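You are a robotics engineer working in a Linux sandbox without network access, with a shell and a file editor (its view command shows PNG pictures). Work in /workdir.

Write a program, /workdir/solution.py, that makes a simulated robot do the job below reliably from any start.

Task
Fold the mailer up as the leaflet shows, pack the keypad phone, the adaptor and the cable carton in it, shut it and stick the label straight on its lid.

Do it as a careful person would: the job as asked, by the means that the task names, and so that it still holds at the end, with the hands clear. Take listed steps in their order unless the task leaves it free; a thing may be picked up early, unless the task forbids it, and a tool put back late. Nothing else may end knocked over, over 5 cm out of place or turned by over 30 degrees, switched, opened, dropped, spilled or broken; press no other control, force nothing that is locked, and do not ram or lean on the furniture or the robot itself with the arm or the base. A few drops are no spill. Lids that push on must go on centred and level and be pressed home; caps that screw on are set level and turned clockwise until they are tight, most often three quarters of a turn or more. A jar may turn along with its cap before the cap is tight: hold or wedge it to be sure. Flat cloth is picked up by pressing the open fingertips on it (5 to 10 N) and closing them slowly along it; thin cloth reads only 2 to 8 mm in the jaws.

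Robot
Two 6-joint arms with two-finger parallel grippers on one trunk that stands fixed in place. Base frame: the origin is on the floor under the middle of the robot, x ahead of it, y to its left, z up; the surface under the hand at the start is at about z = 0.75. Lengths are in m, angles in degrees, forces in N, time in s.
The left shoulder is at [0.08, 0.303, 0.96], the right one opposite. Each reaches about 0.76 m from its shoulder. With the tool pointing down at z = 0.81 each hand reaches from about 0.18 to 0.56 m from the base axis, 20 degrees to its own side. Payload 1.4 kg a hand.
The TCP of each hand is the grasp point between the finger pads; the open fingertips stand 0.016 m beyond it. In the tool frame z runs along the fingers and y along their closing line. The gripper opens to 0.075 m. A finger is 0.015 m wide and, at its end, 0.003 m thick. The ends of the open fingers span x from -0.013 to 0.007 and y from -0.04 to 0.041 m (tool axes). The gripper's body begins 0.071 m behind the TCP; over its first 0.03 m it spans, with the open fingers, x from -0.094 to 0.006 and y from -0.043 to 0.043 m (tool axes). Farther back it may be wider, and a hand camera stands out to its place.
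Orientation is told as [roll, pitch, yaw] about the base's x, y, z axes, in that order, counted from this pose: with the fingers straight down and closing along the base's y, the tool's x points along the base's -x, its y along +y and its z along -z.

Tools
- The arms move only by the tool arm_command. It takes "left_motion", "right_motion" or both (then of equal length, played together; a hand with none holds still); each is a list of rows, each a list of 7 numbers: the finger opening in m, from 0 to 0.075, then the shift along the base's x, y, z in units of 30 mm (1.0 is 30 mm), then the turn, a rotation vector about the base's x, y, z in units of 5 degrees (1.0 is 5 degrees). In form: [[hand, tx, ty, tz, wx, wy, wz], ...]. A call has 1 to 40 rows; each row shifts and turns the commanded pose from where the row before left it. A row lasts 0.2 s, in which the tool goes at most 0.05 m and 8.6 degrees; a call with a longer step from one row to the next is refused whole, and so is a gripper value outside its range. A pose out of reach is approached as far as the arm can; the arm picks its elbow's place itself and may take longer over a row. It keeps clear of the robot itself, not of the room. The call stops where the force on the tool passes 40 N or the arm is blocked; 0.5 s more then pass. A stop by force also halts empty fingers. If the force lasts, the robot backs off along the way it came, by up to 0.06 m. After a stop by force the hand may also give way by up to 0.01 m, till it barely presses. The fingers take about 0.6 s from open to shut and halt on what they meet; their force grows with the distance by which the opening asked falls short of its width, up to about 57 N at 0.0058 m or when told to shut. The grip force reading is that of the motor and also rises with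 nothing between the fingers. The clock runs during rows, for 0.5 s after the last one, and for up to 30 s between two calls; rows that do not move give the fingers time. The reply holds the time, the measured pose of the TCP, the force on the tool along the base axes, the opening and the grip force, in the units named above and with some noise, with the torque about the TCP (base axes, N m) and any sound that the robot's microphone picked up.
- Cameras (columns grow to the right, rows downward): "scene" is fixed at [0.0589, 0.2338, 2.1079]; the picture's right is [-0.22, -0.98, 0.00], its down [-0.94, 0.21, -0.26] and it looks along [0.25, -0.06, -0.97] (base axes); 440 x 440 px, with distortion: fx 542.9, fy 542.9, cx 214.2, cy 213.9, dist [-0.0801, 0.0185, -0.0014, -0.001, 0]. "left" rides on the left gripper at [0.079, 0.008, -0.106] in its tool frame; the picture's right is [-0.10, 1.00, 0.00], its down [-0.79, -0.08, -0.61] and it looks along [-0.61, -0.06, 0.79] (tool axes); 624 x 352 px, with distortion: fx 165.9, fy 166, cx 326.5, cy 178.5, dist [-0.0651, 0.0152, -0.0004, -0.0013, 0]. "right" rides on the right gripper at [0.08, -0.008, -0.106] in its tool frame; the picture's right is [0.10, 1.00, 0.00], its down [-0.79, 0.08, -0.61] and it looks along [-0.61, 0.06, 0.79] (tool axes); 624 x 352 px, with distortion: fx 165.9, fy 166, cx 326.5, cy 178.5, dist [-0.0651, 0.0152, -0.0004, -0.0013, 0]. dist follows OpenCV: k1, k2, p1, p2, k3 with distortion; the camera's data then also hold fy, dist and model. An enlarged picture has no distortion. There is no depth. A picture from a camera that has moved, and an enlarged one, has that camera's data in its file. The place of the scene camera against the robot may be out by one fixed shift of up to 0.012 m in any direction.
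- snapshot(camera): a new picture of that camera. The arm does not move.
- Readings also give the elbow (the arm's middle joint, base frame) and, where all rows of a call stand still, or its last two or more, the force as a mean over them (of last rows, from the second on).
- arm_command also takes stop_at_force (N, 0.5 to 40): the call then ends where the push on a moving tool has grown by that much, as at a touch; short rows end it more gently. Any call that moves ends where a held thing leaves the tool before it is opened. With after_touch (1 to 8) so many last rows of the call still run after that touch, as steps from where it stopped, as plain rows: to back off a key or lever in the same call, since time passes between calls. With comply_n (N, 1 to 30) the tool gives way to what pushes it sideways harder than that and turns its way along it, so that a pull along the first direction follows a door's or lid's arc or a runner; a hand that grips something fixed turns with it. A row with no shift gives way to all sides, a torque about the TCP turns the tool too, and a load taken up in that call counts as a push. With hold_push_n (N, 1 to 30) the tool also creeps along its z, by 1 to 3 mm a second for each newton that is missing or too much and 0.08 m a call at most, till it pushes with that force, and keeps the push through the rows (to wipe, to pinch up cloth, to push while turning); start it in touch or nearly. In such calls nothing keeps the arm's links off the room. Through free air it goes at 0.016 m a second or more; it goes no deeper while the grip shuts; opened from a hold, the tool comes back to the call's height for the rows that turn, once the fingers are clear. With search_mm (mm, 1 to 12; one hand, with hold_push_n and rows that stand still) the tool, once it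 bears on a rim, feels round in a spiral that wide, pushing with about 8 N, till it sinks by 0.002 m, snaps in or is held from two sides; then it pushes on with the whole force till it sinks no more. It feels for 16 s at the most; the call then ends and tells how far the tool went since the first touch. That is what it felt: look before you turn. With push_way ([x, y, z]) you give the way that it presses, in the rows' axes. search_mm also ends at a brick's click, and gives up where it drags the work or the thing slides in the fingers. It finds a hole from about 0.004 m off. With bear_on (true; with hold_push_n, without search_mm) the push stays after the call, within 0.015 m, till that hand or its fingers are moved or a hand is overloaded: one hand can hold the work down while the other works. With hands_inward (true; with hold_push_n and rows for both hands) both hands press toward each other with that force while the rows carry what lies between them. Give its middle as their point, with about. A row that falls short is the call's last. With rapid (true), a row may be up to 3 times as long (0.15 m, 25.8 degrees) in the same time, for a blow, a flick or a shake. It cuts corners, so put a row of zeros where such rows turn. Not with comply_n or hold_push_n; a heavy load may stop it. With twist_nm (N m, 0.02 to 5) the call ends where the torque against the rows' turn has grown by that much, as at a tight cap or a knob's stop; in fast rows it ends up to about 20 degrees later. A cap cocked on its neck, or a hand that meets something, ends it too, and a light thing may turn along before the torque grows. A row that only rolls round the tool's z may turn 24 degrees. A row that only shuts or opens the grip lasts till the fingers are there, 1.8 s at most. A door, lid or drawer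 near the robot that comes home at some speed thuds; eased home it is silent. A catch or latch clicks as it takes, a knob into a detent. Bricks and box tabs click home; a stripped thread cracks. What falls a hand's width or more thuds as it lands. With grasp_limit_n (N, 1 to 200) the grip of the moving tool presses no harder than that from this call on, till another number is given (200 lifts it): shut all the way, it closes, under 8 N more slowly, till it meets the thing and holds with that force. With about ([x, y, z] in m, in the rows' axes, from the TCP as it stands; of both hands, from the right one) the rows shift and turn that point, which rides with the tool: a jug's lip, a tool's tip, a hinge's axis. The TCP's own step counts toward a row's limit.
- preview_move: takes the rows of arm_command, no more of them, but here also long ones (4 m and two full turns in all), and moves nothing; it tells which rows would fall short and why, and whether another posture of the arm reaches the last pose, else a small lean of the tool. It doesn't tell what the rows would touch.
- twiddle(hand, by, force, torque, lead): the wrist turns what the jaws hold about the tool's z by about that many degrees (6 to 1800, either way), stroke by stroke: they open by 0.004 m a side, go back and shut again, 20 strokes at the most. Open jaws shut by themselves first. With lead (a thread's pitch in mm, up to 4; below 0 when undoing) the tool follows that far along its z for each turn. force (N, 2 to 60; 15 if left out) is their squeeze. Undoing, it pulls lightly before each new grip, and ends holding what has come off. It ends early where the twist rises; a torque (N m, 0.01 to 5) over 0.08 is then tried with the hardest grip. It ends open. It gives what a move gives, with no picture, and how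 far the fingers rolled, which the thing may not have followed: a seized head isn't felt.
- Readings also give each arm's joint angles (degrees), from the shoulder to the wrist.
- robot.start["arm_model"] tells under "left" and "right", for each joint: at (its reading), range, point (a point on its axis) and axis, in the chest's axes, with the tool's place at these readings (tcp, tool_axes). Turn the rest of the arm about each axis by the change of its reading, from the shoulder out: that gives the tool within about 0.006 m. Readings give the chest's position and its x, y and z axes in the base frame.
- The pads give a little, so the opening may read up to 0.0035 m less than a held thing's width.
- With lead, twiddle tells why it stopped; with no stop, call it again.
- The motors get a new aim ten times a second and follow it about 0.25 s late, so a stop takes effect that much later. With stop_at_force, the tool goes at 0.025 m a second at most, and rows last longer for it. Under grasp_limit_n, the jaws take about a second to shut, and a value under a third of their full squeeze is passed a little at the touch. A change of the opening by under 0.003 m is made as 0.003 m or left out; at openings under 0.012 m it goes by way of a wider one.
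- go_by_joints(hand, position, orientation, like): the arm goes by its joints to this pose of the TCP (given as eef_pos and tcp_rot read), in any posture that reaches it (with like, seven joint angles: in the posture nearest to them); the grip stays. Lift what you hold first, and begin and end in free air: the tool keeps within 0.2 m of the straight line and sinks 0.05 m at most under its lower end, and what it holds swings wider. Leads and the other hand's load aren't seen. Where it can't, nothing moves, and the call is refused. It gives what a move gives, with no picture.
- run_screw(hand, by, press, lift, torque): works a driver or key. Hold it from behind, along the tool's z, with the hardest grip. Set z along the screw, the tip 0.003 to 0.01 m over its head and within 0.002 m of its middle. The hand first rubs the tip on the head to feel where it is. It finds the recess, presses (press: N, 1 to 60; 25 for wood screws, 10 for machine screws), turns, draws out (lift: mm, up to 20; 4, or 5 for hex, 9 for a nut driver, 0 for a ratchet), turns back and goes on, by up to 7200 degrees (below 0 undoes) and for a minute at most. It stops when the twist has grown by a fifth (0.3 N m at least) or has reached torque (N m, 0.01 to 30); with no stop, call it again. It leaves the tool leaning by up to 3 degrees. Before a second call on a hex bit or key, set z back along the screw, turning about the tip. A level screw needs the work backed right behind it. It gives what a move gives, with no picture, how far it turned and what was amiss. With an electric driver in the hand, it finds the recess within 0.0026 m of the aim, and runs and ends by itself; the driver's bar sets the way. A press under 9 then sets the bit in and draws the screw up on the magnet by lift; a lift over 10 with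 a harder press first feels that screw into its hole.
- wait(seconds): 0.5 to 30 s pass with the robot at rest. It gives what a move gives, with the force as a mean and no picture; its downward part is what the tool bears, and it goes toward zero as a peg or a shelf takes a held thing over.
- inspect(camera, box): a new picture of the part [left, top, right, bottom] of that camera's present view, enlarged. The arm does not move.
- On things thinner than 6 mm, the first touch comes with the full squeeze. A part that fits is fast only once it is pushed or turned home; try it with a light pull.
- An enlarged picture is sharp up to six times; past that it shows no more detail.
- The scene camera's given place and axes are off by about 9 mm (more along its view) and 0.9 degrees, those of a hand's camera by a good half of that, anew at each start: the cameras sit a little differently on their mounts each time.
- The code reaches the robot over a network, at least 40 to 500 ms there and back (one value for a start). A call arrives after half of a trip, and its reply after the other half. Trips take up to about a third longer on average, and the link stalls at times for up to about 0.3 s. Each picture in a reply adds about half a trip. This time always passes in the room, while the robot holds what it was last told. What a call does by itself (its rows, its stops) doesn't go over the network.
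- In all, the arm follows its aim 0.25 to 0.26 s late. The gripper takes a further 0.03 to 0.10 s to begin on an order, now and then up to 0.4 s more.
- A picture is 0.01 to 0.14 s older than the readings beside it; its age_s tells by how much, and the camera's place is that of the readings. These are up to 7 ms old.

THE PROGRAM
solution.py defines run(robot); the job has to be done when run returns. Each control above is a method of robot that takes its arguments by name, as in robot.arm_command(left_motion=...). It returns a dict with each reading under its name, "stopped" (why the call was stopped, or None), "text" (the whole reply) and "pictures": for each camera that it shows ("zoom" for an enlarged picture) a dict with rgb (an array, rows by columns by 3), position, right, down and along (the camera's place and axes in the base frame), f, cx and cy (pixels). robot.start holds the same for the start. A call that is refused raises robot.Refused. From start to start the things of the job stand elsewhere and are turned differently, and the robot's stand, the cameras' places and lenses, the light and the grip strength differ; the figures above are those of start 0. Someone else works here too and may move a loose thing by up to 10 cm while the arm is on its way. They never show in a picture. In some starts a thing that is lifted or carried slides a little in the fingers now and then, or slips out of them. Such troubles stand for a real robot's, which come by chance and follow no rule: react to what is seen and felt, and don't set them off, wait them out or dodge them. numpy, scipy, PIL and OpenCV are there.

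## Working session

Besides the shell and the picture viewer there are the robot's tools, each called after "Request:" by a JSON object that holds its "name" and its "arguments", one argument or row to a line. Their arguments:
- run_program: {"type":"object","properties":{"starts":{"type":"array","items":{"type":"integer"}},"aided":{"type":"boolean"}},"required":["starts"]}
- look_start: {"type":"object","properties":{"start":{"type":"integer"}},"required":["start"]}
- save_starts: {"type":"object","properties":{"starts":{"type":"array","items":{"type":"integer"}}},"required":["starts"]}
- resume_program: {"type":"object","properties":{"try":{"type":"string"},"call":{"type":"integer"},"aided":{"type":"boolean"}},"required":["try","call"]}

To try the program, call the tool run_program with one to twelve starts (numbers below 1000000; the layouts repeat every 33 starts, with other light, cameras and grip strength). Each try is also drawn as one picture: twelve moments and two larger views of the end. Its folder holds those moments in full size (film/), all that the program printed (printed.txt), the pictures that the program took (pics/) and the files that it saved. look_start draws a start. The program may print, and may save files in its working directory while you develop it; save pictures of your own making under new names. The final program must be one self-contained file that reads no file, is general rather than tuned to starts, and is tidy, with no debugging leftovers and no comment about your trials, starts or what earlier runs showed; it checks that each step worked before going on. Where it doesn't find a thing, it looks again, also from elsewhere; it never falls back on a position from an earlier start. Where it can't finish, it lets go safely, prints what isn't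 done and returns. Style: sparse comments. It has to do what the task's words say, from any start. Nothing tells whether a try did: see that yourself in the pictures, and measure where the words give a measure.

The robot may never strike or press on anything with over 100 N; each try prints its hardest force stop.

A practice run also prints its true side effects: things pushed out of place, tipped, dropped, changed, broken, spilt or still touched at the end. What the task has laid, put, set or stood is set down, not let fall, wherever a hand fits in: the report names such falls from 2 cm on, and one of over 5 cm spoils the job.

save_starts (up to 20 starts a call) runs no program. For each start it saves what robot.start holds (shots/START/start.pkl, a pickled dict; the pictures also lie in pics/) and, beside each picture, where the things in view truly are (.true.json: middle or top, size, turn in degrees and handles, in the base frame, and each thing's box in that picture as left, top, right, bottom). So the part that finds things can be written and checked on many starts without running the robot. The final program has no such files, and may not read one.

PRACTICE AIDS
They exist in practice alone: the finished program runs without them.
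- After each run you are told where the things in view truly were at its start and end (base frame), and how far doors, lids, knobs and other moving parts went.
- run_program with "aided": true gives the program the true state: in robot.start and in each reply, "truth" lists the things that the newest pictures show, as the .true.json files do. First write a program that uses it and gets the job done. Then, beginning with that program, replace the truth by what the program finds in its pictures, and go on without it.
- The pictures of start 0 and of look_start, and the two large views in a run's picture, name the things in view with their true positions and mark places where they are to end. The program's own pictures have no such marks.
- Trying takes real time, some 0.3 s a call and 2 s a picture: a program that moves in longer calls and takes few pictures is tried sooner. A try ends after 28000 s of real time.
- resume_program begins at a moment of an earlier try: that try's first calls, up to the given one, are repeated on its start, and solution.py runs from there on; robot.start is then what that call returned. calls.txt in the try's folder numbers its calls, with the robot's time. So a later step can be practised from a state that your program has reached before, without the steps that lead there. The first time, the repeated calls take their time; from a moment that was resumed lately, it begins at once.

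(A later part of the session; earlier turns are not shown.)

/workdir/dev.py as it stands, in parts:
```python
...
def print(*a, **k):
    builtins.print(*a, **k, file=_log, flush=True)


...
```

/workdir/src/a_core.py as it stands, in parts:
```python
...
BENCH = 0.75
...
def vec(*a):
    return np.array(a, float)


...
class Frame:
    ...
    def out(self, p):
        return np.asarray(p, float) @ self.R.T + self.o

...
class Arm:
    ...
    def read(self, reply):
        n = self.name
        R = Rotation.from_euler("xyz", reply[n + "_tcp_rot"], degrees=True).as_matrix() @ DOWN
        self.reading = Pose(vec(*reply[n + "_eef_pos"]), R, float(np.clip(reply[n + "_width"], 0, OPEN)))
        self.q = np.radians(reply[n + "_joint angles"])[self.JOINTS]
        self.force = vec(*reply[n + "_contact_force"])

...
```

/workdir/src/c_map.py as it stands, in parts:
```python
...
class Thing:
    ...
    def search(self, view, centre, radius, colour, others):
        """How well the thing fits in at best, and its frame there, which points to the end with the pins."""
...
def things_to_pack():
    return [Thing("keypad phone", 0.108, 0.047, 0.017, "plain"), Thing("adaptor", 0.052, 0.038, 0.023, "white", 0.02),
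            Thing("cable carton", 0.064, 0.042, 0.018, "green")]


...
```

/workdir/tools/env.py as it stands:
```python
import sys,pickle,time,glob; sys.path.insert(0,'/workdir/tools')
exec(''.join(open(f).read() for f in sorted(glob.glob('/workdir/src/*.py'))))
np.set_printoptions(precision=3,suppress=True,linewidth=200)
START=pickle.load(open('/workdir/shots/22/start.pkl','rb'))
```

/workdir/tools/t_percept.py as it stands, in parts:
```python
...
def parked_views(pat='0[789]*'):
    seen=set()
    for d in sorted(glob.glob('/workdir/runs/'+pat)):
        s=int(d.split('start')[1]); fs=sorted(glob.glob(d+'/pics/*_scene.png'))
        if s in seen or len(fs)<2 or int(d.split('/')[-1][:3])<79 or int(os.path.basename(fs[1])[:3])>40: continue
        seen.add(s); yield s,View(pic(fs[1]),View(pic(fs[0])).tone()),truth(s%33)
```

```bash
cd /workdir && cat tools/t_percept.py && cat src/c_map.py && cat src/g_pack.py
```

```text
exec(open('/workdir/tools/env.py').read())
import json,os
def truth(s):
    d=json.load(open(f'/workdir/shots/{s}/pics/000_scene.true.json')); d=d if isinstance(d,list) else next(v for v in d.values() if isinstance(v,list) and isinstance(v[0],dict))
    return {t['name']:t for t in d}
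def scene(s):
    p=pickle.load(open(f'/workdir/shots/{s}/start.pkl','rb'))['pictures']['scene']; return View(p,View(p).tone())
ALL=sorted(map(int,os.listdir('/workdir/shots')))
def pic(f): return json.load(open(f[:-4]+'.json'))|{'rgb':cv2.imread(f)[...,::-1].copy()}
def parked_views(pat='0[789]*'):
    seen=set()
    for d in sorted(glob.glob('/workdir/runs/'+pat)):
        s=int(d.split('start')[1]); fs=sorted(glob.glob(d+'/pics/*_scene.png'))
        if s in seen or len(fs)<2 or int(d.split('/')[-1][:3])<79 or int(os.path.basename(fs[1])[:3])>40: continue
        seen.add(s); yield s,View(pic(fs[1]),View(pic(fs[0])).tone()),truth(s%33)


def corners_of(u0, u1, v0, v1, z=0.0):
    return np.array([(u0, v0, z), (u1, v0, z), (u1, v1, z), (u0, v1, z)])


def oblong(length, width, grow=0.0):
    return -length / 2 - grow, length / 2 + grow, -width / 2 - grow, width / 2 + grow


class Map:
    """A picture laid out flat at some height over the bench, with its colours sorted."""

    def __init__(self, view, centre, radius, cell, z=0.0):
        steps = cell * np.arange(-int(radius / cell), int(radius / cell) + 1)
        self.x, self.y = np.meshgrid(centre[0] + steps, centre[1] + steps, indexing="ij")
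        px = view.project(np.dstack([self.x, self.y, np.full_like(self.x, BENCH + z)]))
        hue = view.sample(view.hue, px)
        self.cell, self.seen = cell, view.shows(px)
        self.light = view.sample(view.log, px)[..., 1]
        self.warm = ramp(hue[..., 1] - hue[..., 0], 0.26, 0.44) * self.seen
        self.green = ramp(hue[..., 0], 0.05, 0.13) * ramp(hue.sum(2), -0.12, -0.02) * self.seen
        self.red = cv2.blur(hue[..., 0] + 0.48 * hue[..., 1], (3, 3)) < -0.035
        self.wood = (hue[..., 1] - hue[..., 0] > 0.56) & self.seen
        self.cold = (1 - self.warm) * self.seen
        self.plain = self.cold * (1 - self.green)
        self.white = self.plain * ramp(self.light, -0.05, 0.15)
        self.dark = self.plain * ramp(self.light, 0.25, 0.05)

    def cells(self, P):
        return (np.asarray(P)[..., :2] - (self.x[0, 0], self.y[0, 0])) / self.cell

    def painted(self, *polygons):
        mask = np.zeros(self.x.shape, np.uint8)
        for corners in polygons:
            cv2.fillPoly(mask, [np.round(self.cells(corners)[:, ::-1] * 8).astype(np.int32)], 1, shift=3)
        return mask > 0

    def mean(self, layer, frame, box):
        return layer[self.painted(frame.out(corners_of(*box)))].mean()

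    def match(self, parts, yaws):
        """The frame in which these (layer, box, box to leave out) fit best, and their mean fit."""
        n = int(max(np.hypot(*corners_of(*box)[:, :2].T).max() for _, box, _ in parts) / self.cell) + 1
        grid, best = self.cell * np.moveaxis(np.mgrid[-n:n + 1, -n:n + 1], 0, 2), (-1.0,)
        for yaw in yaws:
            u, v = np.moveaxis(grid @ rz(yaw)[:2, :2], 2, 0)

            def inside(u0, u1, v0, v1):
                return ramp(np.min([u - u0, u1 - u, v - v0, v1 - v], 0), -self.cell / 2, self.cell / 2)

            score = 0
            for layer, box, hole in parts:
                kernel = inside(*box) - (inside(*hole) if hole else 0)
                score += cv2.filter2D(layer.astype(np.float32), -1, kernel / kernel.sum(), borderType=cv2.BORDER_CONSTANT)
            peak = np.unravel_index(score.argmax(), score.shape)
            best = max(best, (score[peak] / len(parts), self.x[peak], self.y[peak], yaw))
        return best[0], Frame(*best[1:])


class Thing:
    """One of the things to pack: its body's size, its colour, and how far pins stand out at one end."""

    def __init__(self, name, length, width, height, colour, pins=0.0):
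        self.name, self.length, self.width, self.height, self.colour, self.pins = name, length, width, height, colour, pins
        self.frame, self.doubts = None, 0

    def box(self, grow=0.0):
        u0, u1, v0, v1 = oblong(self.length, self.width, grow)
        return u0, u1 + self.pins, v0, v1

    def fingers(self):
        return oblong(0.04, self.width + 0.044)

    def match(self, top, yaws, colour):
        body = oblong(self.length, self.width)
        return top.match([(getattr(top, colour), body, None), (top.warm, oblong(self.length, self.width, 0.014), body)], yaws)

    def search(self, view, centre, radius, colour, others):
        """How well the thing fits in at best, and its frame there, which points to the end with the pins."""
        def mapped(*window):
            top = Map(view, *window, self.height / 2)
            taken = top.painted(*(other.frame.out(corners_of(*other.box())) for other in others if other.frame))
            top.warm, top.cold = np.maximum(top.warm, taken), top.cold * ~taken
            return top

        _, rough = self.match(mapped(centre, radius, 0.004), range(-90, 90, 10), colour)
        top, u, v = mapped(rough.o, 0.09, 0.0015), self.length / 2 + 0.008, self.width / 2 + 0.008
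        score, frame = self.match(top, rough.yaw + np.arange(-12, 13, 2), colour)
        both = [Frame(*frame.o[:2], frame.yaw + turn) for turn in (0, 180)]
        ends = [top.mean(top.warm, f, (u, u + 0.01, -0.013, 0.013)) for f in both]
        free = min(max(ends) if self.pins else min(ends), *(top.mean(top.warm, f, (-u, u, v, v + 0.01)) for f in both))
        return score - 0.2 * (1 - free), both[np.argmin(ends)]

    def in_place(self, view):
        score, frame = self.match(Map(view, self.frame.o, 0.11, 0.003, self.height / 2), self.frame.yaw + np.arange(-24, 25, 6), "cold")
        return score > 0.72 and frame.near(self.frame, 0.022, 15)


def things_to_pack():
    return [Thing("keypad phone", 0.108, 0.047, 0.017, "plain"), Thing("adaptor", 0.052, 0.038, 0.023, "white", 0.02),
            Thing("cable carton", 0.064, 0.042, 0.018, "green")]


LABEL = (0.064, 0.09)
FEEDER_HEIGHT = 0.075
FEEDER = (-0.032, 0.112, -0.061, 0.061)


def search_label(view, centre, radius):
    """The white label with its dark feeder behind it."""
    top, sheet = Map(view, centre, radius, 0.004, FEEDER_HEIGHT), oblong(*LABEL)
    paper = cv2.morphologyEx(top.plain - top.dark, cv2.MORPH_CLOSE, np.ones((3, 3), np.uint8))
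    return top.match([(paper, sheet, None), (top.dark, (0.036, 0.1, -0.055, 0.055), None),
                      (1 - paper, oblong(*LABEL, 0.012), sheet)], range(-90, 91, 6))


def fit_label(view, frame, z, spread, reaches):
    """Fits the label's edges; gives its frame, its height, and the share of its edges that was found."""
    corners = corners_of(*oblong(*LABEL))
    s = np.linspace(0.06, 0.94, 16)[:, None]
    edge = np.concatenate([a + s * (b - a) for a, b in zip(corners, np.roll(corners, -1, 0))])
    way = np.repeat(np.roll(corners, -1, 0) - corners, len(s), 0) / 100
    whiteness = view.log[..., 2]

    def shown(x, P=edge):
        return view.project(frame.out(P @ expm(x[3:]).T + x[:3] + (0, 0, z)))

    x = np.zeros(6)
    for reach in reaches:
        px = shown(x)
        normal = (shown(x, edge + way) - px)[:, ::-1] * (-1, 1)
        normal *= np.sign(((px - px.mean(0)) * normal).sum(1))[:, None] / np.linalg.norm(normal, axis=1)[:, None]
        steps = np.arange(-reach - 2, reach + 2.1, 0.5)
        line = np.exp(view.sample(whiteness, px[:, None] + normal[:, None] * steps[:, None]))
        paper = np.percentile(line[:, :len(steps) // 2], 85)
        drop = (np.minimum(line[:, :-8], paper) - line[:, 8:]) / paper
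        strong = (drop > 0.6 * drop.max(1, keepdims=True)) & (drop > 0.15)
        last = drop.shape[1] - 1 - strong[:, ::-1].argmax(1)
        near = strong & (np.arange(drop.shape[1]) > last[:, None] - 10)
        found = near.any(1)
        offset = (near * drop) @ steps[4:-4] / np.maximum((near * drop).sum(1), 1e-6)
        seen = px + normal * offset[:, None]

        def misses(x):
            return np.r_[((shown(x) - seen) * normal).sum(1) * found, 2 * x / spread]

        x = least_squares(misses, x, x_scale=spread, loss="cauchy", f_scale=max(1.0, reach / 6)).x
    share = (found & (abs(misses(x)[:-6]) < 1.5)).mean()
    return Frame(*frame.out(x[:3])[:2], frame.yaw + np.degrees(x[5])), z + x[2], share


SHOULDER = vec(0.06, 0.3)
# where each thing goes in the tray: u, v, the height of what it lies on, and the heading of the hand
BERTHS = {"keypad phone": (0.006, 0, 0.003, -90), "adaptor": (0.005, -0.031, 0.02, 0), "cable carton": (0.005, 0.031, 0.02, 0)}


def turned(frame, turn, along=0.0):
    return Frame(*frame.out((along, 0, 0))[:2], frame.yaw + turn)


def bearing(frame):
    return np.degrees(np.arctan2(*(frame.o[:2] - SHOULDER)[::-1]))


def halfway(a, b):
    """The frame between two others, with the left wrist turned the way that it can go."""
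    return Frame(*(a.o + b.o)[:2] / 2, np.mean([bearing(f) + wrap(f.yaw - bearing(f)) for f in (a, b)]))


class Packer(Shutter):
    def others(self, thing):
        return [other for other in self.things if other is not thing]

    def locate(self, thing):
        """Looks for the thing where it was, then over the whole bench, then by its size alone."""
        regions = [(thing.frame.o, 0.16)] if thing.frame else []
        regions += [(vec(0.48, 0.28, BENCH), 0.3), (vec(0.48, -0.1, BENCH), 0.35)]
        for colour, hands in ((thing.colour, ()), ("cold", ("left",))):
            for view, centre, radius in self.views(regions, hands):
                score, frame = thing.search(view, centre, radius, colour, self.others(thing))
                if score > 0.72:
                    thing.frame = frame
                    return
        raise Trouble(f"the {thing.name} is not to be seen")

    def astride(self, frame, tilt, w, z=0.0):
        return frame.pose((0, 0, z + 0.005), ry(-tilt), w)

    def gap(self, pose, q, cloud):
        """How near the left arm, and these points that ride on its hand, come to the mailer and the room."""
        P = cloud @ pose.R.T + pose.p
        return min(self.room.clearance(P), self.mailer.distance(P), self.mailer.distance(self.arm["left"].links(q)) - 0.038)

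    def room_for(self, pose, thing):
        """How near the arm comes to anything but this thing."""
        arm, cloud = self.arm["left"], hand_cloud(pose.w)
        gaps = [self.gap(pose, arm.inverse(pose, arm.q)[0], cloud)]
        for other in self.others(thing):
            u0, u1, v0, v1 = other.box()
            u, v, z = other.frame.into(cloud @ pose.R.T + pose.p).T
            gaps.append(np.max([u0 - u, u - u1, v0 - v, v - v1, z - other.height], 0).min())
        return min(gaps)

    def travel(self, *turns, cloud=hand_cloud(OPEN)):
        """Takes the left hand to the last of these poses, turning through the others, round the open lid."""
        arm, goal = self.arm["left"], turns[-1]
        turns, best = (arm.aim, *turns), (np.inf, None)
        height = max(arm.aim.p[2], goal.p[2]) - BENCH
        near, far = self.frame.out([(-0.02, 0.26, height), (0.12, 0.33, height)])
        for detour, timing in itertools.product(((), (near,), (far,), (near, far), (far, near)), (1, 0.5, 2)):
            corners = np.array([arm.aim.p, *detour, goal.p])
            run = np.r_[0, np.linalg.norm(np.diff(corners, axis=0), axis=1).cumsum()]
            way, q, cost = [], arm.q, 3 * run[-1]
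            for s in np.arange(1, 13) / 12:
                k, part = divmod(0.9999 * s ** timing * (len(turns) - 1), 1)
                p = [np.interp(s * run[-1], run, axis) for axis in corners.T] + 0.015 * sin(180 * s) * UP
                way.append(Pose(p, turns[int(k)].towards(turns[int(k) + 1], part).R, goal.w))
                q, miss = arm.inverse(way[-1], q)
                cost += (max(0.025 - self.gap(way[-1], q, cloud), 0) / 0.01) ** 2 + (miss / 0.01) ** 2
                if cost > best[0]:
                    break
            else:
                best = cost, way
        for _ in range(2):
            if self.rig.move(0.04, 7.5, left=best[1]):
                return True
            best = None, goal
        return False

    def withdraw(self):
        self.rig.move(0.03, options={"grasp_limit_n": 200}, left=self.arm["left"].aim.shifted(0.03 * UP))
        self.travel(parked("left"))

    def grasp_cost(self, thing, frame, tilt):
        """How awkward it is to take or set down the thing with the hand heading along this frame."""
        pose = self.astride(frame, tilt, min(OPEN, thing.width + 0.024))
        high = pose.shifted(0.075 * UP)
        if not self.arm["left"].reaches(high, pose.shifted(0.004 * pose.R[:, 2])):
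            return np.inf
        gap = min(self.room_for(pose, thing), self.room_for(high, thing))
        return (max(0.012 - gap, 0) / 0.005) ** 2 + ((tilt - 32) / 14) ** 2 if gap > 0.002 else np.inf

    def grasps(self, thing, frame, tilts=(-10, 0, 10, 20, 27, 33, 39, 44)):
        found = [(self.grasp_cost(thing, turned(frame, turn), tilt), turn, tilt) for turn in (0, 180) for tilt in tilts]
        return sorted(g for g in found if g[0] < np.inf)

    def packing_grasps(self, thing, frame):
        return self.grasps(thing, frame, (5, 15, 27, 33, 39, 44) if BERTHS[thing.name][3] else (27, 33, 39, 44))

    def approach(self, thing, turn, tilt):
        frame, w = turned(thing.frame, turn), min(OPEN, thing.width + 0.024)
        first = halfway(Frame(*PARK["left"][:2], 30), frame)
        return [self.astride(first, tilt, w, 0.13)] + [self.astride(frame, tilt, w, z) for z in (0.1, 0.065, 0.03, 0)]

    def feasible(self, thing, grasps):
        return [g for g in grasps[:6] if self.rig.previews("left", self.approach(thing, *g[1:]))]

    def holds(self, thing):
        return 0.014 < self.arm["left"].reading.w < thing.width + 0.008

    def pick(self, thing, turn, tilt):
        """Takes the thing, unless the hand's camera shows that it is not where it was."""
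        move = self.rig.move
        *swing, high, low, down = self.approach(thing, turn, tilt)
        self.travel(*swing)
        move(0.02, left=high)
        if thing.doubts < 2 and not thing.in_place(self.eyes.look("left")):
            thing.doubts += 1
            return False
        thing.doubts = 0
        self.rig.follow("left", [low], 0.015, 1)
        arrived = move(0.01, left=down)
        self.rig.relax("left")
        if arrived and self.arm["left"].lag[2] > -0.009:
            move(1, rest=5, options={"grasp_limit_n": 24}, left=down.opened(0))
            if self.holds(thing):
                move(0.02, left=high.opened(0))
            if self.holds(thing):
                return True
        move(0.01, rest=2, left=self.arm["left"].aim.opened(down.w).shifted(0.002 * UP))
        move(0.015, left=high)
        return False

    def bring(self, thing, taken, tilt, frame, goal):
        """Carries the thing from the frame in which it was taken to a pose that heads along this other one."""
        down = self.astride(taken, tilt, 0)
        load = (thing.frame.out(corners_of(*thing.box())) - down.p) @ down.R
        cloud = np.r_[hand_cloud(thing.width), np.linspace(load, np.roll(load, 1, 0), 6).reshape(-1, 3)]
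        return self.travel(self.astride(halfway(taken, frame), tilt, 0), goal, cloud=cloud) and self.holds(thing)

    def set_down(self, thing, low, rise):
        """Lowers the thing to this pose and lets go; says whether it was in hand till then."""
        move = self.rig.move
        self.rig.follow("left", [low.shifted(0.8 * rise)], 0.015, 1)
        move(0.012, left=low.shifted(-0.003 * UP))
        self.rig.relax("left")
        held, free = self.holds(thing), low.opened(max(self.arm["left"].reading.w, thing.width) + 0.009)
        move(1, rest=2, left=free.shifted(-0.001 * UP))
        move(0.015, left=free.shifted(rise))
        return held

    def shift(self, thing, needed):
        """Moves the thing to a free place from which it can be packed; says whether it is there now."""
        grasps, plans = self.feasible(thing, self.grasps(thing, thing.frame)), []
        if not grasps:
            self.draw(thing)
            return False
        for cost, place in self.room.spots(thing, needed, self.others(thing)):
            if plans and cost > min(plans)[0]:
                break
            if self.packing_grasps(thing, place):
                plans += [(cost + (c + self.grasp_cost(thing, place, tilt)) / 3, turn, tilt, *place.place) for c, turn, tilt in grasps[:3]]
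                plans = [p for p in plans if p[0] < np.inf]
        if not plans:
            raise Trouble(f"there is no free place for the {thing.name}")
        _, turn, tilt, *place = min(plans)
        place, rise = Frame(*place), 0.06 * UP
        low = self.astride(place, tilt, 0)
        done = (self.pick(thing, turn, tilt) and self.bring(thing, turned(thing.frame, turn), tilt, place, low.shifted(rise))
                and self.set_down(thing, low, rise))
        if done:
            thing.frame = turned(place, turn)
        self.withdraw()
        return done

    def draw(self, thing):
        """Slides the thing under a fingertip to where it can be taken."""
        start, near = thing.frame, np.minimum(self.room.low, self.room.around(*self.others(thing)))
        near = np.minimum(near, self.room.distances(self.room.top.painted(*self.mailer.polygons().values())))
        shifts = np.moveaxis(np.mgrid[-0.24:0.07:0.03, -0.15:0.25:0.03], 0, 2).reshape(-1, 2)
        lengths = np.linalg.norm(shifts, axis=1)
        cost = 10 * lengths + sum(self.room.crowding(near, start.place + s * np.c_[shifts, 0 * lengths], [thing.box()], 0.012)
                                  for s in np.linspace(0.15, 1, 6))
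        for k in cost.argsort():
            ends = [Frame(*(start.o[:2] + s * shifts[k]), start.yaw) for s in (1, 0.88)]
            if lengths[k] < 0.02 or not all(self.grasps(thing, end, (20, 33, 42)) for end in ends):
                continue
            for pitch, yaw in ((30, 0), (42, 0), (15, 0), (0, 0), (42, 90), (52, 90), (60, 90), (0, 90), (-15, 90), (-15, 0), (-28, 90)):
                first = start.pose((0, 0, thing.height + 0.002), rz(bearing(start) - start.yaw) @ lean("left", pitch, 0, yaw), 0)
                last, pull = first.shifted(ends[0].o - start.o), 2.5 * unit(ends[0].o - start.o)
                way = [first.shifted(0.1 * UP - 0.06 * first.R[:, 2]), first.shifted(0.05 * UP), first.shifted(0.01 * first.R[:, 2]), last]
                if (self.arm["left"].reaches(*way[1:]) and min(self.room_for(first.towards(last, s), thing) for s in (0, 0.3, 0.6, 1)) > 0.004
                        and self.rig.previews("left", way)):
                    self.travel(way[0])
                    self.rig.follow("left", [way[1], first.shifted(0.012 * UP)], 0.02, 1)
                    self.rig.move(0.01, left=[first, first.pushing(-4 * UP), first.pushing(pull - 4 * UP), last.pushing(pull - 4 * UP), last.pushing(-3 * UP)])
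                    self.let_go("left", 0.06 * UP)
                    self.withdraw()
                    thing.frame = ends[0]
                    return
        raise Trouble(f"the {thing.name} is out of reach")

    def in_tray(self, thing):
        return (abs(self.frame.into(thing.frame.o)[:2]) < (0.05, 0.085)).all()

    def berth(self, thing, turn, tilt):
        """The frame of the thing's place in the tray, and the poses beside the tray, over that place and down in it."""
        u, v, z, heading = BERTHS[thing.name]
        frame = turned(Frame(*self.frame.out((u, v, 0))[:2], self.frame.yaw + heading), 0, -cos(turn) * thing.pins / 2)
        low = self.frame.swung(self.astride(frame, tilt, 0, z), (u - 0.025, 0, z), ry(-9 if heading else min(0, tilt - 33)))
        return frame, *(low.shifted(self.frame.R @ (-0.014, aside, 0.088 - z)) for aside in (0.22 - v, 0)), low

    def lay_in(self, thing, turn, tilt):
        frame, beside, _, _ = self.berth(thing, turn, tilt)
        if not self.bring(thing, turned(thing.frame, turn), tilt, frame, beside):
            return False
        self.track()
        _, beside, over, low = self.berth(thing, turn, tilt)
        done = self.rig.move(0.03, left=[beside, over]) and self.holds(thing) and self.set_down(thing, low, over.p - low.p)
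        self.rig.move(0.03, left=beside.opened(self.arm["left"].aim.w))
        return done

    def pack(self, thing):
        for _ in range(7):
            self.find()
            self.locate(thing)
            if self.in_tray(thing):
                break
            grasps = self.feasible(thing, self.packing_grasps(thing, thing.frame))
            if not grasps:
                self.shift(thing, self.room.needed({"pack": self.frame.place}, []))
                continue
            done = self.pick(thing, *grasps[0][1:]) and self.lay_in(thing, *grasps[0][1:])
            self.withdraw()
            if done:
                break
        else:
            raise Trouble(f"the {thing.name} could not be packed")
        self.things.remove(thing)
```

```bash
cd /workdir && cat src/a_core.py
```

```text
"""Folds a roll-end mailer, packs three things in it, shuts it and labels it.

Lengths are in metres and angles in degrees. The mailer's frame has its origin on the bench under
the middle of the floor panel, u towards the lid, v to the left and z up.
"""
import copy
import functools
import itertools
import re

import cv2
import numpy as np
from scipy.ndimage import distance_transform_edt
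from scipy.optimize import least_squares
from scipy.sparse import csr_matrix
from scipy.sparse.csgraph import dijkstra
from scipy.spatial import cKDTree
from scipy.spatial.transform import Rotation

BENCH = 0.75
HANDS = ("left", "right")
SIDE = {"left": 1, "right": -1}
OTHER = {"left": "right", "right": "left"}
DOWN = np.diag([-1.0, 1.0, -1.0])
OPEN = 0.075
TIP = 0.016


class Trouble(Exception):
    """A step could not be finished."""


def vec(*a):
    return np.array(a, float)


UP = vec(0, 0, 1)


def unit(a):
    return a / np.linalg.norm(a)


def cross(a, b):
    return vec(a[1] * b[2] - a[2] * b[1], a[2] * b[0] - a[0] * b[2], a[0] * b[1] - a[1] * b[0])


def expm(w):
    return cv2.Rodrigues(np.asarray(w, float))[0]


def logm(R):
    return Rotation.from_matrix(R).as_rotvec()


def rx(a):
    return expm((np.radians(a), 0, 0))


def ry(a):
    return expm((0, np.radians(a), 0))


def rz(a):
    return expm((0, 0, np.radians(a)))


def sin(a):
    return np.sin(np.radians(a))


def cos(a):
    return np.cos(np.radians(a))


def wrap(a, period=360):
    return (a + period / 2) % period - period / 2


def ramp(a, low, high):
    return np.clip((a - low) / (high - low), 0, 1).astype(np.float32)


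class Pose:
    """A place and orientation of the TCP, the finger opening, and the force and moment that the hand exerts."""

    def __init__(self, p, R, w, load=(0,) * 6):
        self.p, self.R, self.w, self.load = p, R, w, vec(*load)

    def point(self, x=0.0, y=0.0, z=TIP):
        return self.p + self.R @ vec(x, y, z)

    def shifted(self, d):
        return Pose(self.p + d, self.R, self.w, self.load)

    def opened(self, w):
        return Pose(self.p, self.R, w, self.load)

    def eased(self, share=0.0):
        return Pose(self.p, self.R, self.w, share * self.load)

    def pushing(self, force, point=(0, 0, TIP)):
        return Pose(self.p, self.R, self.w, self.load + np.r_[force, cross(self.R @ vec(*point), force)])

    def towards(self, other, s):
        turn = expm(s * logm(other.R @ self.R.T))
        return Pose(self.p + s * (other.p - self.p), turn @ self.R, self.w + s * (other.w - self.w),
                    self.load + s * (other.load - self.load))


class Frame:
    """A place and heading on the bench."""

    def __init__(self, x, y, yaw):
        self.o, self.yaw, self.R = vec(x, y, BENCH), yaw, rz(yaw)

    @property
    def place(self):
        return vec(*self.o[:2], self.yaw)

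    def near(self, other, distance, turn):
        return np.linalg.norm(self.o - other.o) < distance and abs(wrap(self.yaw - other.yaw)) < turn

    def out(self, p):
        return np.asarray(p, float) @ self.R.T + self.o

    def into(self, p):
        return (np.asarray(p, float) - self.o) @ self.R

    def pose(self, p, turn, w, point=(0, 0, TIP), push=(0, 0, 0)):
        """The pose, turned so from pointing down, that puts this point of the tool at p."""
        R = self.R @ turn @ DOWN
        return Pose(self.out(p) - R @ vec(*point), R, w).pushing(self.R @ push, point)

    def swung(self, pose, pivot, turn):
        pivot, turn = self.out(pivot), self.R @ turn @ self.R.T
        return Pose(pivot + turn @ (pose.p - pivot), turn @ pose.R, pose.w, pose.load)


class Arm:
    """Kinematics of one arm, and a linear model of how far it truly lies from its readings."""

    JOINTS = [0, 1, 3, 4, 5, 6]
    # joint zeros, sag, shift and tilt of the mount, link lengths, then the camera's shift and turn
    MEAN = vec(*[0] * 6, 0.0005, 0.002, 0.007, 0.008, *[0] * 13)
    SPREAD = vec(*[0.012] * 3, *[0.04] * 3, 0.001, 0.002, 0.005, 0.01, *[0.004] * 3, 0.004, 0.004,
                 0.002, 0.002, *[0.004] * 3, *[0.006] * 3)
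    STIFFNESS = vec(68, 68, 68, 11, 11, 10)
    FRICTION = np.radians([0.17, 0.72, 0.52, 0.42, 0.33, 0.33])
    DROOP = np.radians([0, 0, -0.28, 0.12, 0, 0])
    REVERSAL = np.radians([0.1, 0.15, 0.15, 0.3, 0.3, 0.3])
    # the corners of the hand, and the edge of the robot's deck (x, z) that the arm keeps them from
    HULL = np.array([(0.094, 0, -0.124)] + [(x, s * y, z) for s in (1, -1) for x, y, z in (
        (0.004, 0.055, -0.06), (-0.098, 0.052, -0.06), (0.002, 0.042, -0.022), (-0.05, 0.012, -0.142), (-0.025, 0.015, -0.195))])
    DECK = vec(0.154, 0.864)

    def __init__(self, name, start):
        model = start["arm_model"][name]
        chest = vec(*start["chest position"])
        self.name = name
        self.zero = np.radians(model["at"])[self.JOINTS]
        self.limits = np.radians(model["range"])[self.JOINTS] + (0.04, -0.04)
        self.limits[2, 0] = 0.6
        self.points = np.array(model["point"])[self.JOINTS] + chest
        self.axes = np.array([unit(vec(*model["axis"][j])) for j in self.JOINTS])
        self.tcp = vec(*model["tcp"]) + chest
        self.tool = Rotation.from_matrix(np.array(model["tool_axes"]).T).as_matrix()
        self.errors = self.MEAN.copy()
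        self.read(start)
        self.restart(self.reading.w)

    def restart(self, w):
        """Takes the measured pose for the commanded one, as the robot does after a stop."""
        self.command, self.aim = self.reading.opened(w), self.actual.opened(w)
        self.wanted, self.heading, self.bias = self.q, np.zeros(6), np.zeros(3)

    def read(self, reply):
        n = self.name
        R = Rotation.from_euler("xyz", reply[n + "_tcp_rot"], degrees=True).as_matrix() @ DOWN
        self.reading = Pose(vec(*reply[n + "_eef_pos"]), R, float(np.clip(reply[n + "_width"], 0, OPEN)))
        self.q = np.radians(reply[n + "_joint angles"])[self.JOINTS]
        self.force = vec(*reply[n + "_contact_force"])

    def forward(self, q):
        R, t, axes, points = np.eye(3), np.zeros(3), [], []
        for axis, point, angle in zip(self.axes, self.points, q - self.zero):
            axes.append(R @ axis)
            points.append(R @ point + t)
            turn = expm(axis * angle)
            t = t + R @ (point - turn @ point)
            R = R @ turn
        p, axes, points = R @ self.tcp + t, np.array(axes), np.array(points)
        return p, R @ self.tool, np.vstack([np.cross(axes, p - points).T, axes.T]), points

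    def inverse(self, pose, q, weight=0.2):
        """Joint angles for a pose, and how far they miss it; out of reach, the place goes before the turn."""
        low, high = self.limits.T
        for _ in range(30):
            p, R, J, _ = self.forward(q)
            e = np.r_[pose.p - p, weight * logm(pose.R @ R.T)]
            if np.linalg.norm(e) < 2e-4:
                break
            J[3:] *= weight
            for _ in range(2):
                step = J.T @ np.linalg.solve(J @ J.T + 1e-5 * np.eye(6), e)
                J[:, (q <= low) & (step < 0) | (q >= high) & (step > 0)] = 0
            q = np.clip(q + step / max(1.0, abs(step).max() / 0.4), low, high)
            if abs(step).max() < 1e-3:
                break
        miss = np.linalg.norm(e)
        return (self.inverse(pose, q, 0.03)[0] if miss > 0.002 and weight > 0.1 else q), miss

    def error_terms(self, q):
        """The TCP's shift and turn for one unit of each of the arm's own errors."""
        p, R, J, pts = self.forward(q)
        masses = [(pts[1:3].mean(0), 1.2, 1), (pts[2:4].mean(0), 1.0, 2), (pts[3], 0.8, 3),
                  (p + R @ vec(-0.04, 0, -0.1), 0.7, 5)]
        load = [sum(cross(c - pts[j], (0, 0, -9.8 * m)) @ J[3:, j] for c, m, last in masses if last >= j)
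                for j in range(1, 5)]
        shifts = [np.r_[d, 0, 0, 0] for d in np.eye(3)]
        tilts = [np.r_[cross(a, p - pts[0]), a] for a in np.eye(3)[:2]]
        links = [np.r_[unit(pts[j + 1] - pts[j]), 0, 0, 0] for j in (1, 2)]
        return np.column_stack([J, J[:, 1:5] * load, *shifts, *tilts, *links])

    def corrected(self, pose, q, sign=1):
        e = sign * self.error_terms(q) @ self.errors[:-6]
        return Pose(pose.p + e[:3], expm(e[3:]) @ pose.R, pose.w)

    @property
    def actual(self):
        return self.corrected(self.reading, self.q)

    def links(self, q):
        """Points along the middle of the forearm and the wrist."""
        _, _, J, pts = self.forward(q)
        ends = ((pts[2], pts[3]), (pts[3], pts[4]), (pts[3] - 0.02 * J[3:, 3], pts[3] + 0.02 * J[3:, 3]), (pts[4], pts[4] + 0.04 * J[3:, 4]))
        return np.concatenate([np.linspace(a, b, 12) for a, b in ends])

    def deck_gap(self, pose):
        corners = (self.HULL @ pose.R.T + pose.p)[:, ::2]
        return np.linalg.norm(np.maximum(corners - self.DECK, 0), axis=1).min() - 0.017

    def reaches(self, *poses, gap=0.008):
        q = self.q
        for pose in poses:
            q, miss = self.inverse(pose, q)
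            if miss > 0.002 or self.deck_gap(self.corrected(pose, q, -1)) < gap:
                return False
        return True

    @property
    def lag(self):
        return self.aim.point() - self.actual.point()

    def lean_in(self, most, axes=(1, 1, 1)):
        """Adds the push that makes up for the lag, up to so many newtons in the soft directions."""
        _, R, J, _ = self.forward(self.q)
        J = J[:3] + np.cross(J[3:].T, TIP * R[:, 2]).T
        give, ways = np.linalg.eigh(J / self.STIFFNESS @ J.T)
        most = np.maximum(most, 0.004 / give)
        self.bias = ways @ np.clip(self.bias @ ways + 0.75 * (self.lag * axes @ ways) / give, -most, most)

    def rows(self, way):
        """Command rows that lead the soft joints by their friction and by the push that is wanted."""
        q, rows = self.q, []
        for k, pose in enumerate(way):
            q, _ = self.inverse(pose, q)
            q, _ = self.inverse(self.corrected(pose, q, -1), q)
            wanted = q + self.forward(q)[2].T @ pose.pushing(self.bias).load / self.STIFFNESS
            self.heading = np.clip(self.heading + (wanted - self.wanted) / self.REVERSAL, -1, 1)
            self.wanted = wanted
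            p, R = self.forward(wanted + self.FRICTION * self.heading + self.DROOP)[:2]
            while True:
                shift, turn = p - self.command.p, logm(R @ self.command.R.T)
                s = 1 / max(1.0, np.linalg.norm(shift) / 0.049, np.linalg.norm(turn) / np.radians(8.5))
                w = float(np.clip(pose.w, 0, OPEN))
                rows.append([w, *(s * shift / 0.03).tolist(), *(s * np.degrees(turn) / 5).tolist()])
                self.command = Pose(self.command.p + s * shift, expm(s * turn) @ self.command.R, w)
                if s == 1 or k < len(way) - 1:
                    break
        self.aim = way[-1]
        return rows


class Rig:
    """Moves the two arms along paths that are given in true coordinates."""

    def __init__(self, robot):
        self.robot = robot
        self.arm = {h: Arm(h, robot.start) for h in HANDS}
        self.reply = robot.start
        self.clicks = 0

    def call(self, **arguments):
        self.reply = self.robot.arm_command(**arguments)
        for arm in self.arm.values():
            arm.read(self.reply)
        self.clicks += self.reply["text"].count("click")
        return self.reply["stopped"]

    def previews(self, hand, poses):
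        """Whether the robot itself finds these poses in reach, one after the other."""
        arm, rows = self.arm[hand], []
        q, last = arm.q, arm.command
        for pose in poses:
            q, _ = arm.inverse(pose, q)
            pose = arm.corrected(pose, q, -1)
            rows.append([float(pose.w), *((pose.p - last.p) / 0.03).tolist(), *(np.degrees(logm(pose.R @ last.R.T)) / 5).tolist()])
            last = pose
        return "fall short" not in self.robot.preview_move(**{hand + "_motion": rows})["text"]

    def move(self, step=0.02, turn=6.0, rest=0, options=None, resumes=2, **paths):
        """Goes through the poses given for each hand; says whether it got to the end."""
        paths = {h: list(p) if isinstance(p, (list, tuple)) else [p] for h, p in paths.items()}
        ways = {h: [self.arm[h].aim] for h in paths}
        for k in range(max(map(len, paths.values()))):
            legs = {h: (ways[h][-1], p[min(k, len(p) - 1)]) for h, p in paths.items()}
            n = int(np.ceil(max(max(np.linalg.norm(b.p - a.p) / step, abs(b.w - a.w) / max(step, 0.006),
                                    np.degrees(np.linalg.norm(logm(b.R @ a.R.T))) / turn,
                                    np.linalg.norm(b.load - a.load) / 6, 1)
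                                for a, b in legs.values()) - 1e-6))
            for h, (a, b) in legs.items():
                ways[h] += [a.towards(b, (i + 1) / n) for i in range(n)]
        ways = {h: way[1:] + way[-1:] * rest for h, way in ways.items()}
        rows = {h: self.arm[h].rows(way) for h, way in ways.items()}
        length = max(map(len, rows.values()))
        rows = {h: r + [[r[-1][0], 0, 0, 0, 0, 0, 0]] * (length - len(r)) for h, r in rows.items()}
        for i in range(0, length, 40):
            stopped = self.call(**{h + "_motion": r[i:i + 40] for h, r in rows.items()}, **options or {})
            if stopped:
                told = re.search(r"row (\d+) \((left|right) hand", stopped)
                row, culprit = (i + int(told[1]) - 1, told[2]) if told else (i, None)
                remaining = {h: way[min(row, len(way) - 1):] for h, way in ways.items()}
                self.recover(remaining, culprit, resumes)
                harmless = "left the tool" in stopped or told and culprit not in ways
                return bool(harmless and resumes) and self.move(step, turn, 0, options, resumes - 1, **remaining)
            short = [h for h in paths if f"{h} hand out of reach" in self.reply["text"]]
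            for h in paths if short and i + 40 < length else short:
                self.arm[h].restart(rows[h][i:i + 40][-1][0])
            if short:
                return False
        return True

    def recover(self, remaining, culprit, again):
        """A stop takes the push off both hands: one that was holding the work takes it up again."""
        holds = {h: (arm.aim.eased(0.8 if h == culprit else 1), arm.bias) for h, arm in self.arm.items() if h not in remaining}
        for h, arm in self.arm.items():
            arm.restart(remaining[h][0].w if h in remaining else arm.aim.w)
        for h, (aim, bias) in holds.items() if again else ():
            self.arm[h].bias = bias
            self.move(0.01, resumes=0, **{h: [aim.eased(), aim]})

    def follow(self, hand, poses, step=0.01, most=4.0, within=0.002, gate=1.0):
        """Goes through the poses, making up for light loads as they show; says whether it got there."""
        arm = self.arm[hand]
        for pose in poses:
            for _ in range(4):
                if not self.move(step, **{hand: pose}):
                    return False
                lag = np.linalg.norm(arm.lag)
                if pose is poses[-1] and lag < within:
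                    return True
                arm.lean_in(most)
                if pose is not poses[-1] and lag < gate:
                    break
        return lag < 3 * within

    def relax(self, hand):
        self.arm[hand].bias = np.zeros(3)

    def nudge(self, hand, shift, step=0.01):
        return self.move(step, **{hand: self.arm[hand].aim.shifted(vec(*shift))})
```

```bash
cd /workdir && cat > /tmp/t_th.py <<'E'
exec(open('/workdir/tools/t_percept.py').read())
for s,view,T in parked_views():
    th=things_to_pack(); out=[]
    for t in th:
        best=None
        for c,r in ((vec(0.48, 0.28, BENCH), 0.3),):
            sc,f=t.search(view,c,r,t.colour,[o for o in th if o is not t])
        t.frame=f
        k=[n for n in T if t.name.split()[-1] in n]
        tr=T[k[0]] if k else None
        p=(tr.get('middle') or tr.get('top')) if tr else (9,9,9)
        out.append(f"{t.name[:6]} {sc:.2f} err {1000*np.hypot(f.o[0]-p[0],f.o[1]-p[1]):4.0f}")
    print(s,' | '.join(out))
E
timeout 500 python3 /tmp/t_th.py
```

```text
Traceback (most recent call last):
  File "/tmp/t_th.py", line 12, in <module>
    out.append(f"{t.name[:6]} {sc:.2f} err {1000*np.hypot(f.o[0]-p[0],f.o[1]-p[1]):4.0f}")
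                                                                 ~^^^
TypeError: 'NoneType' object is not subscriptable
```

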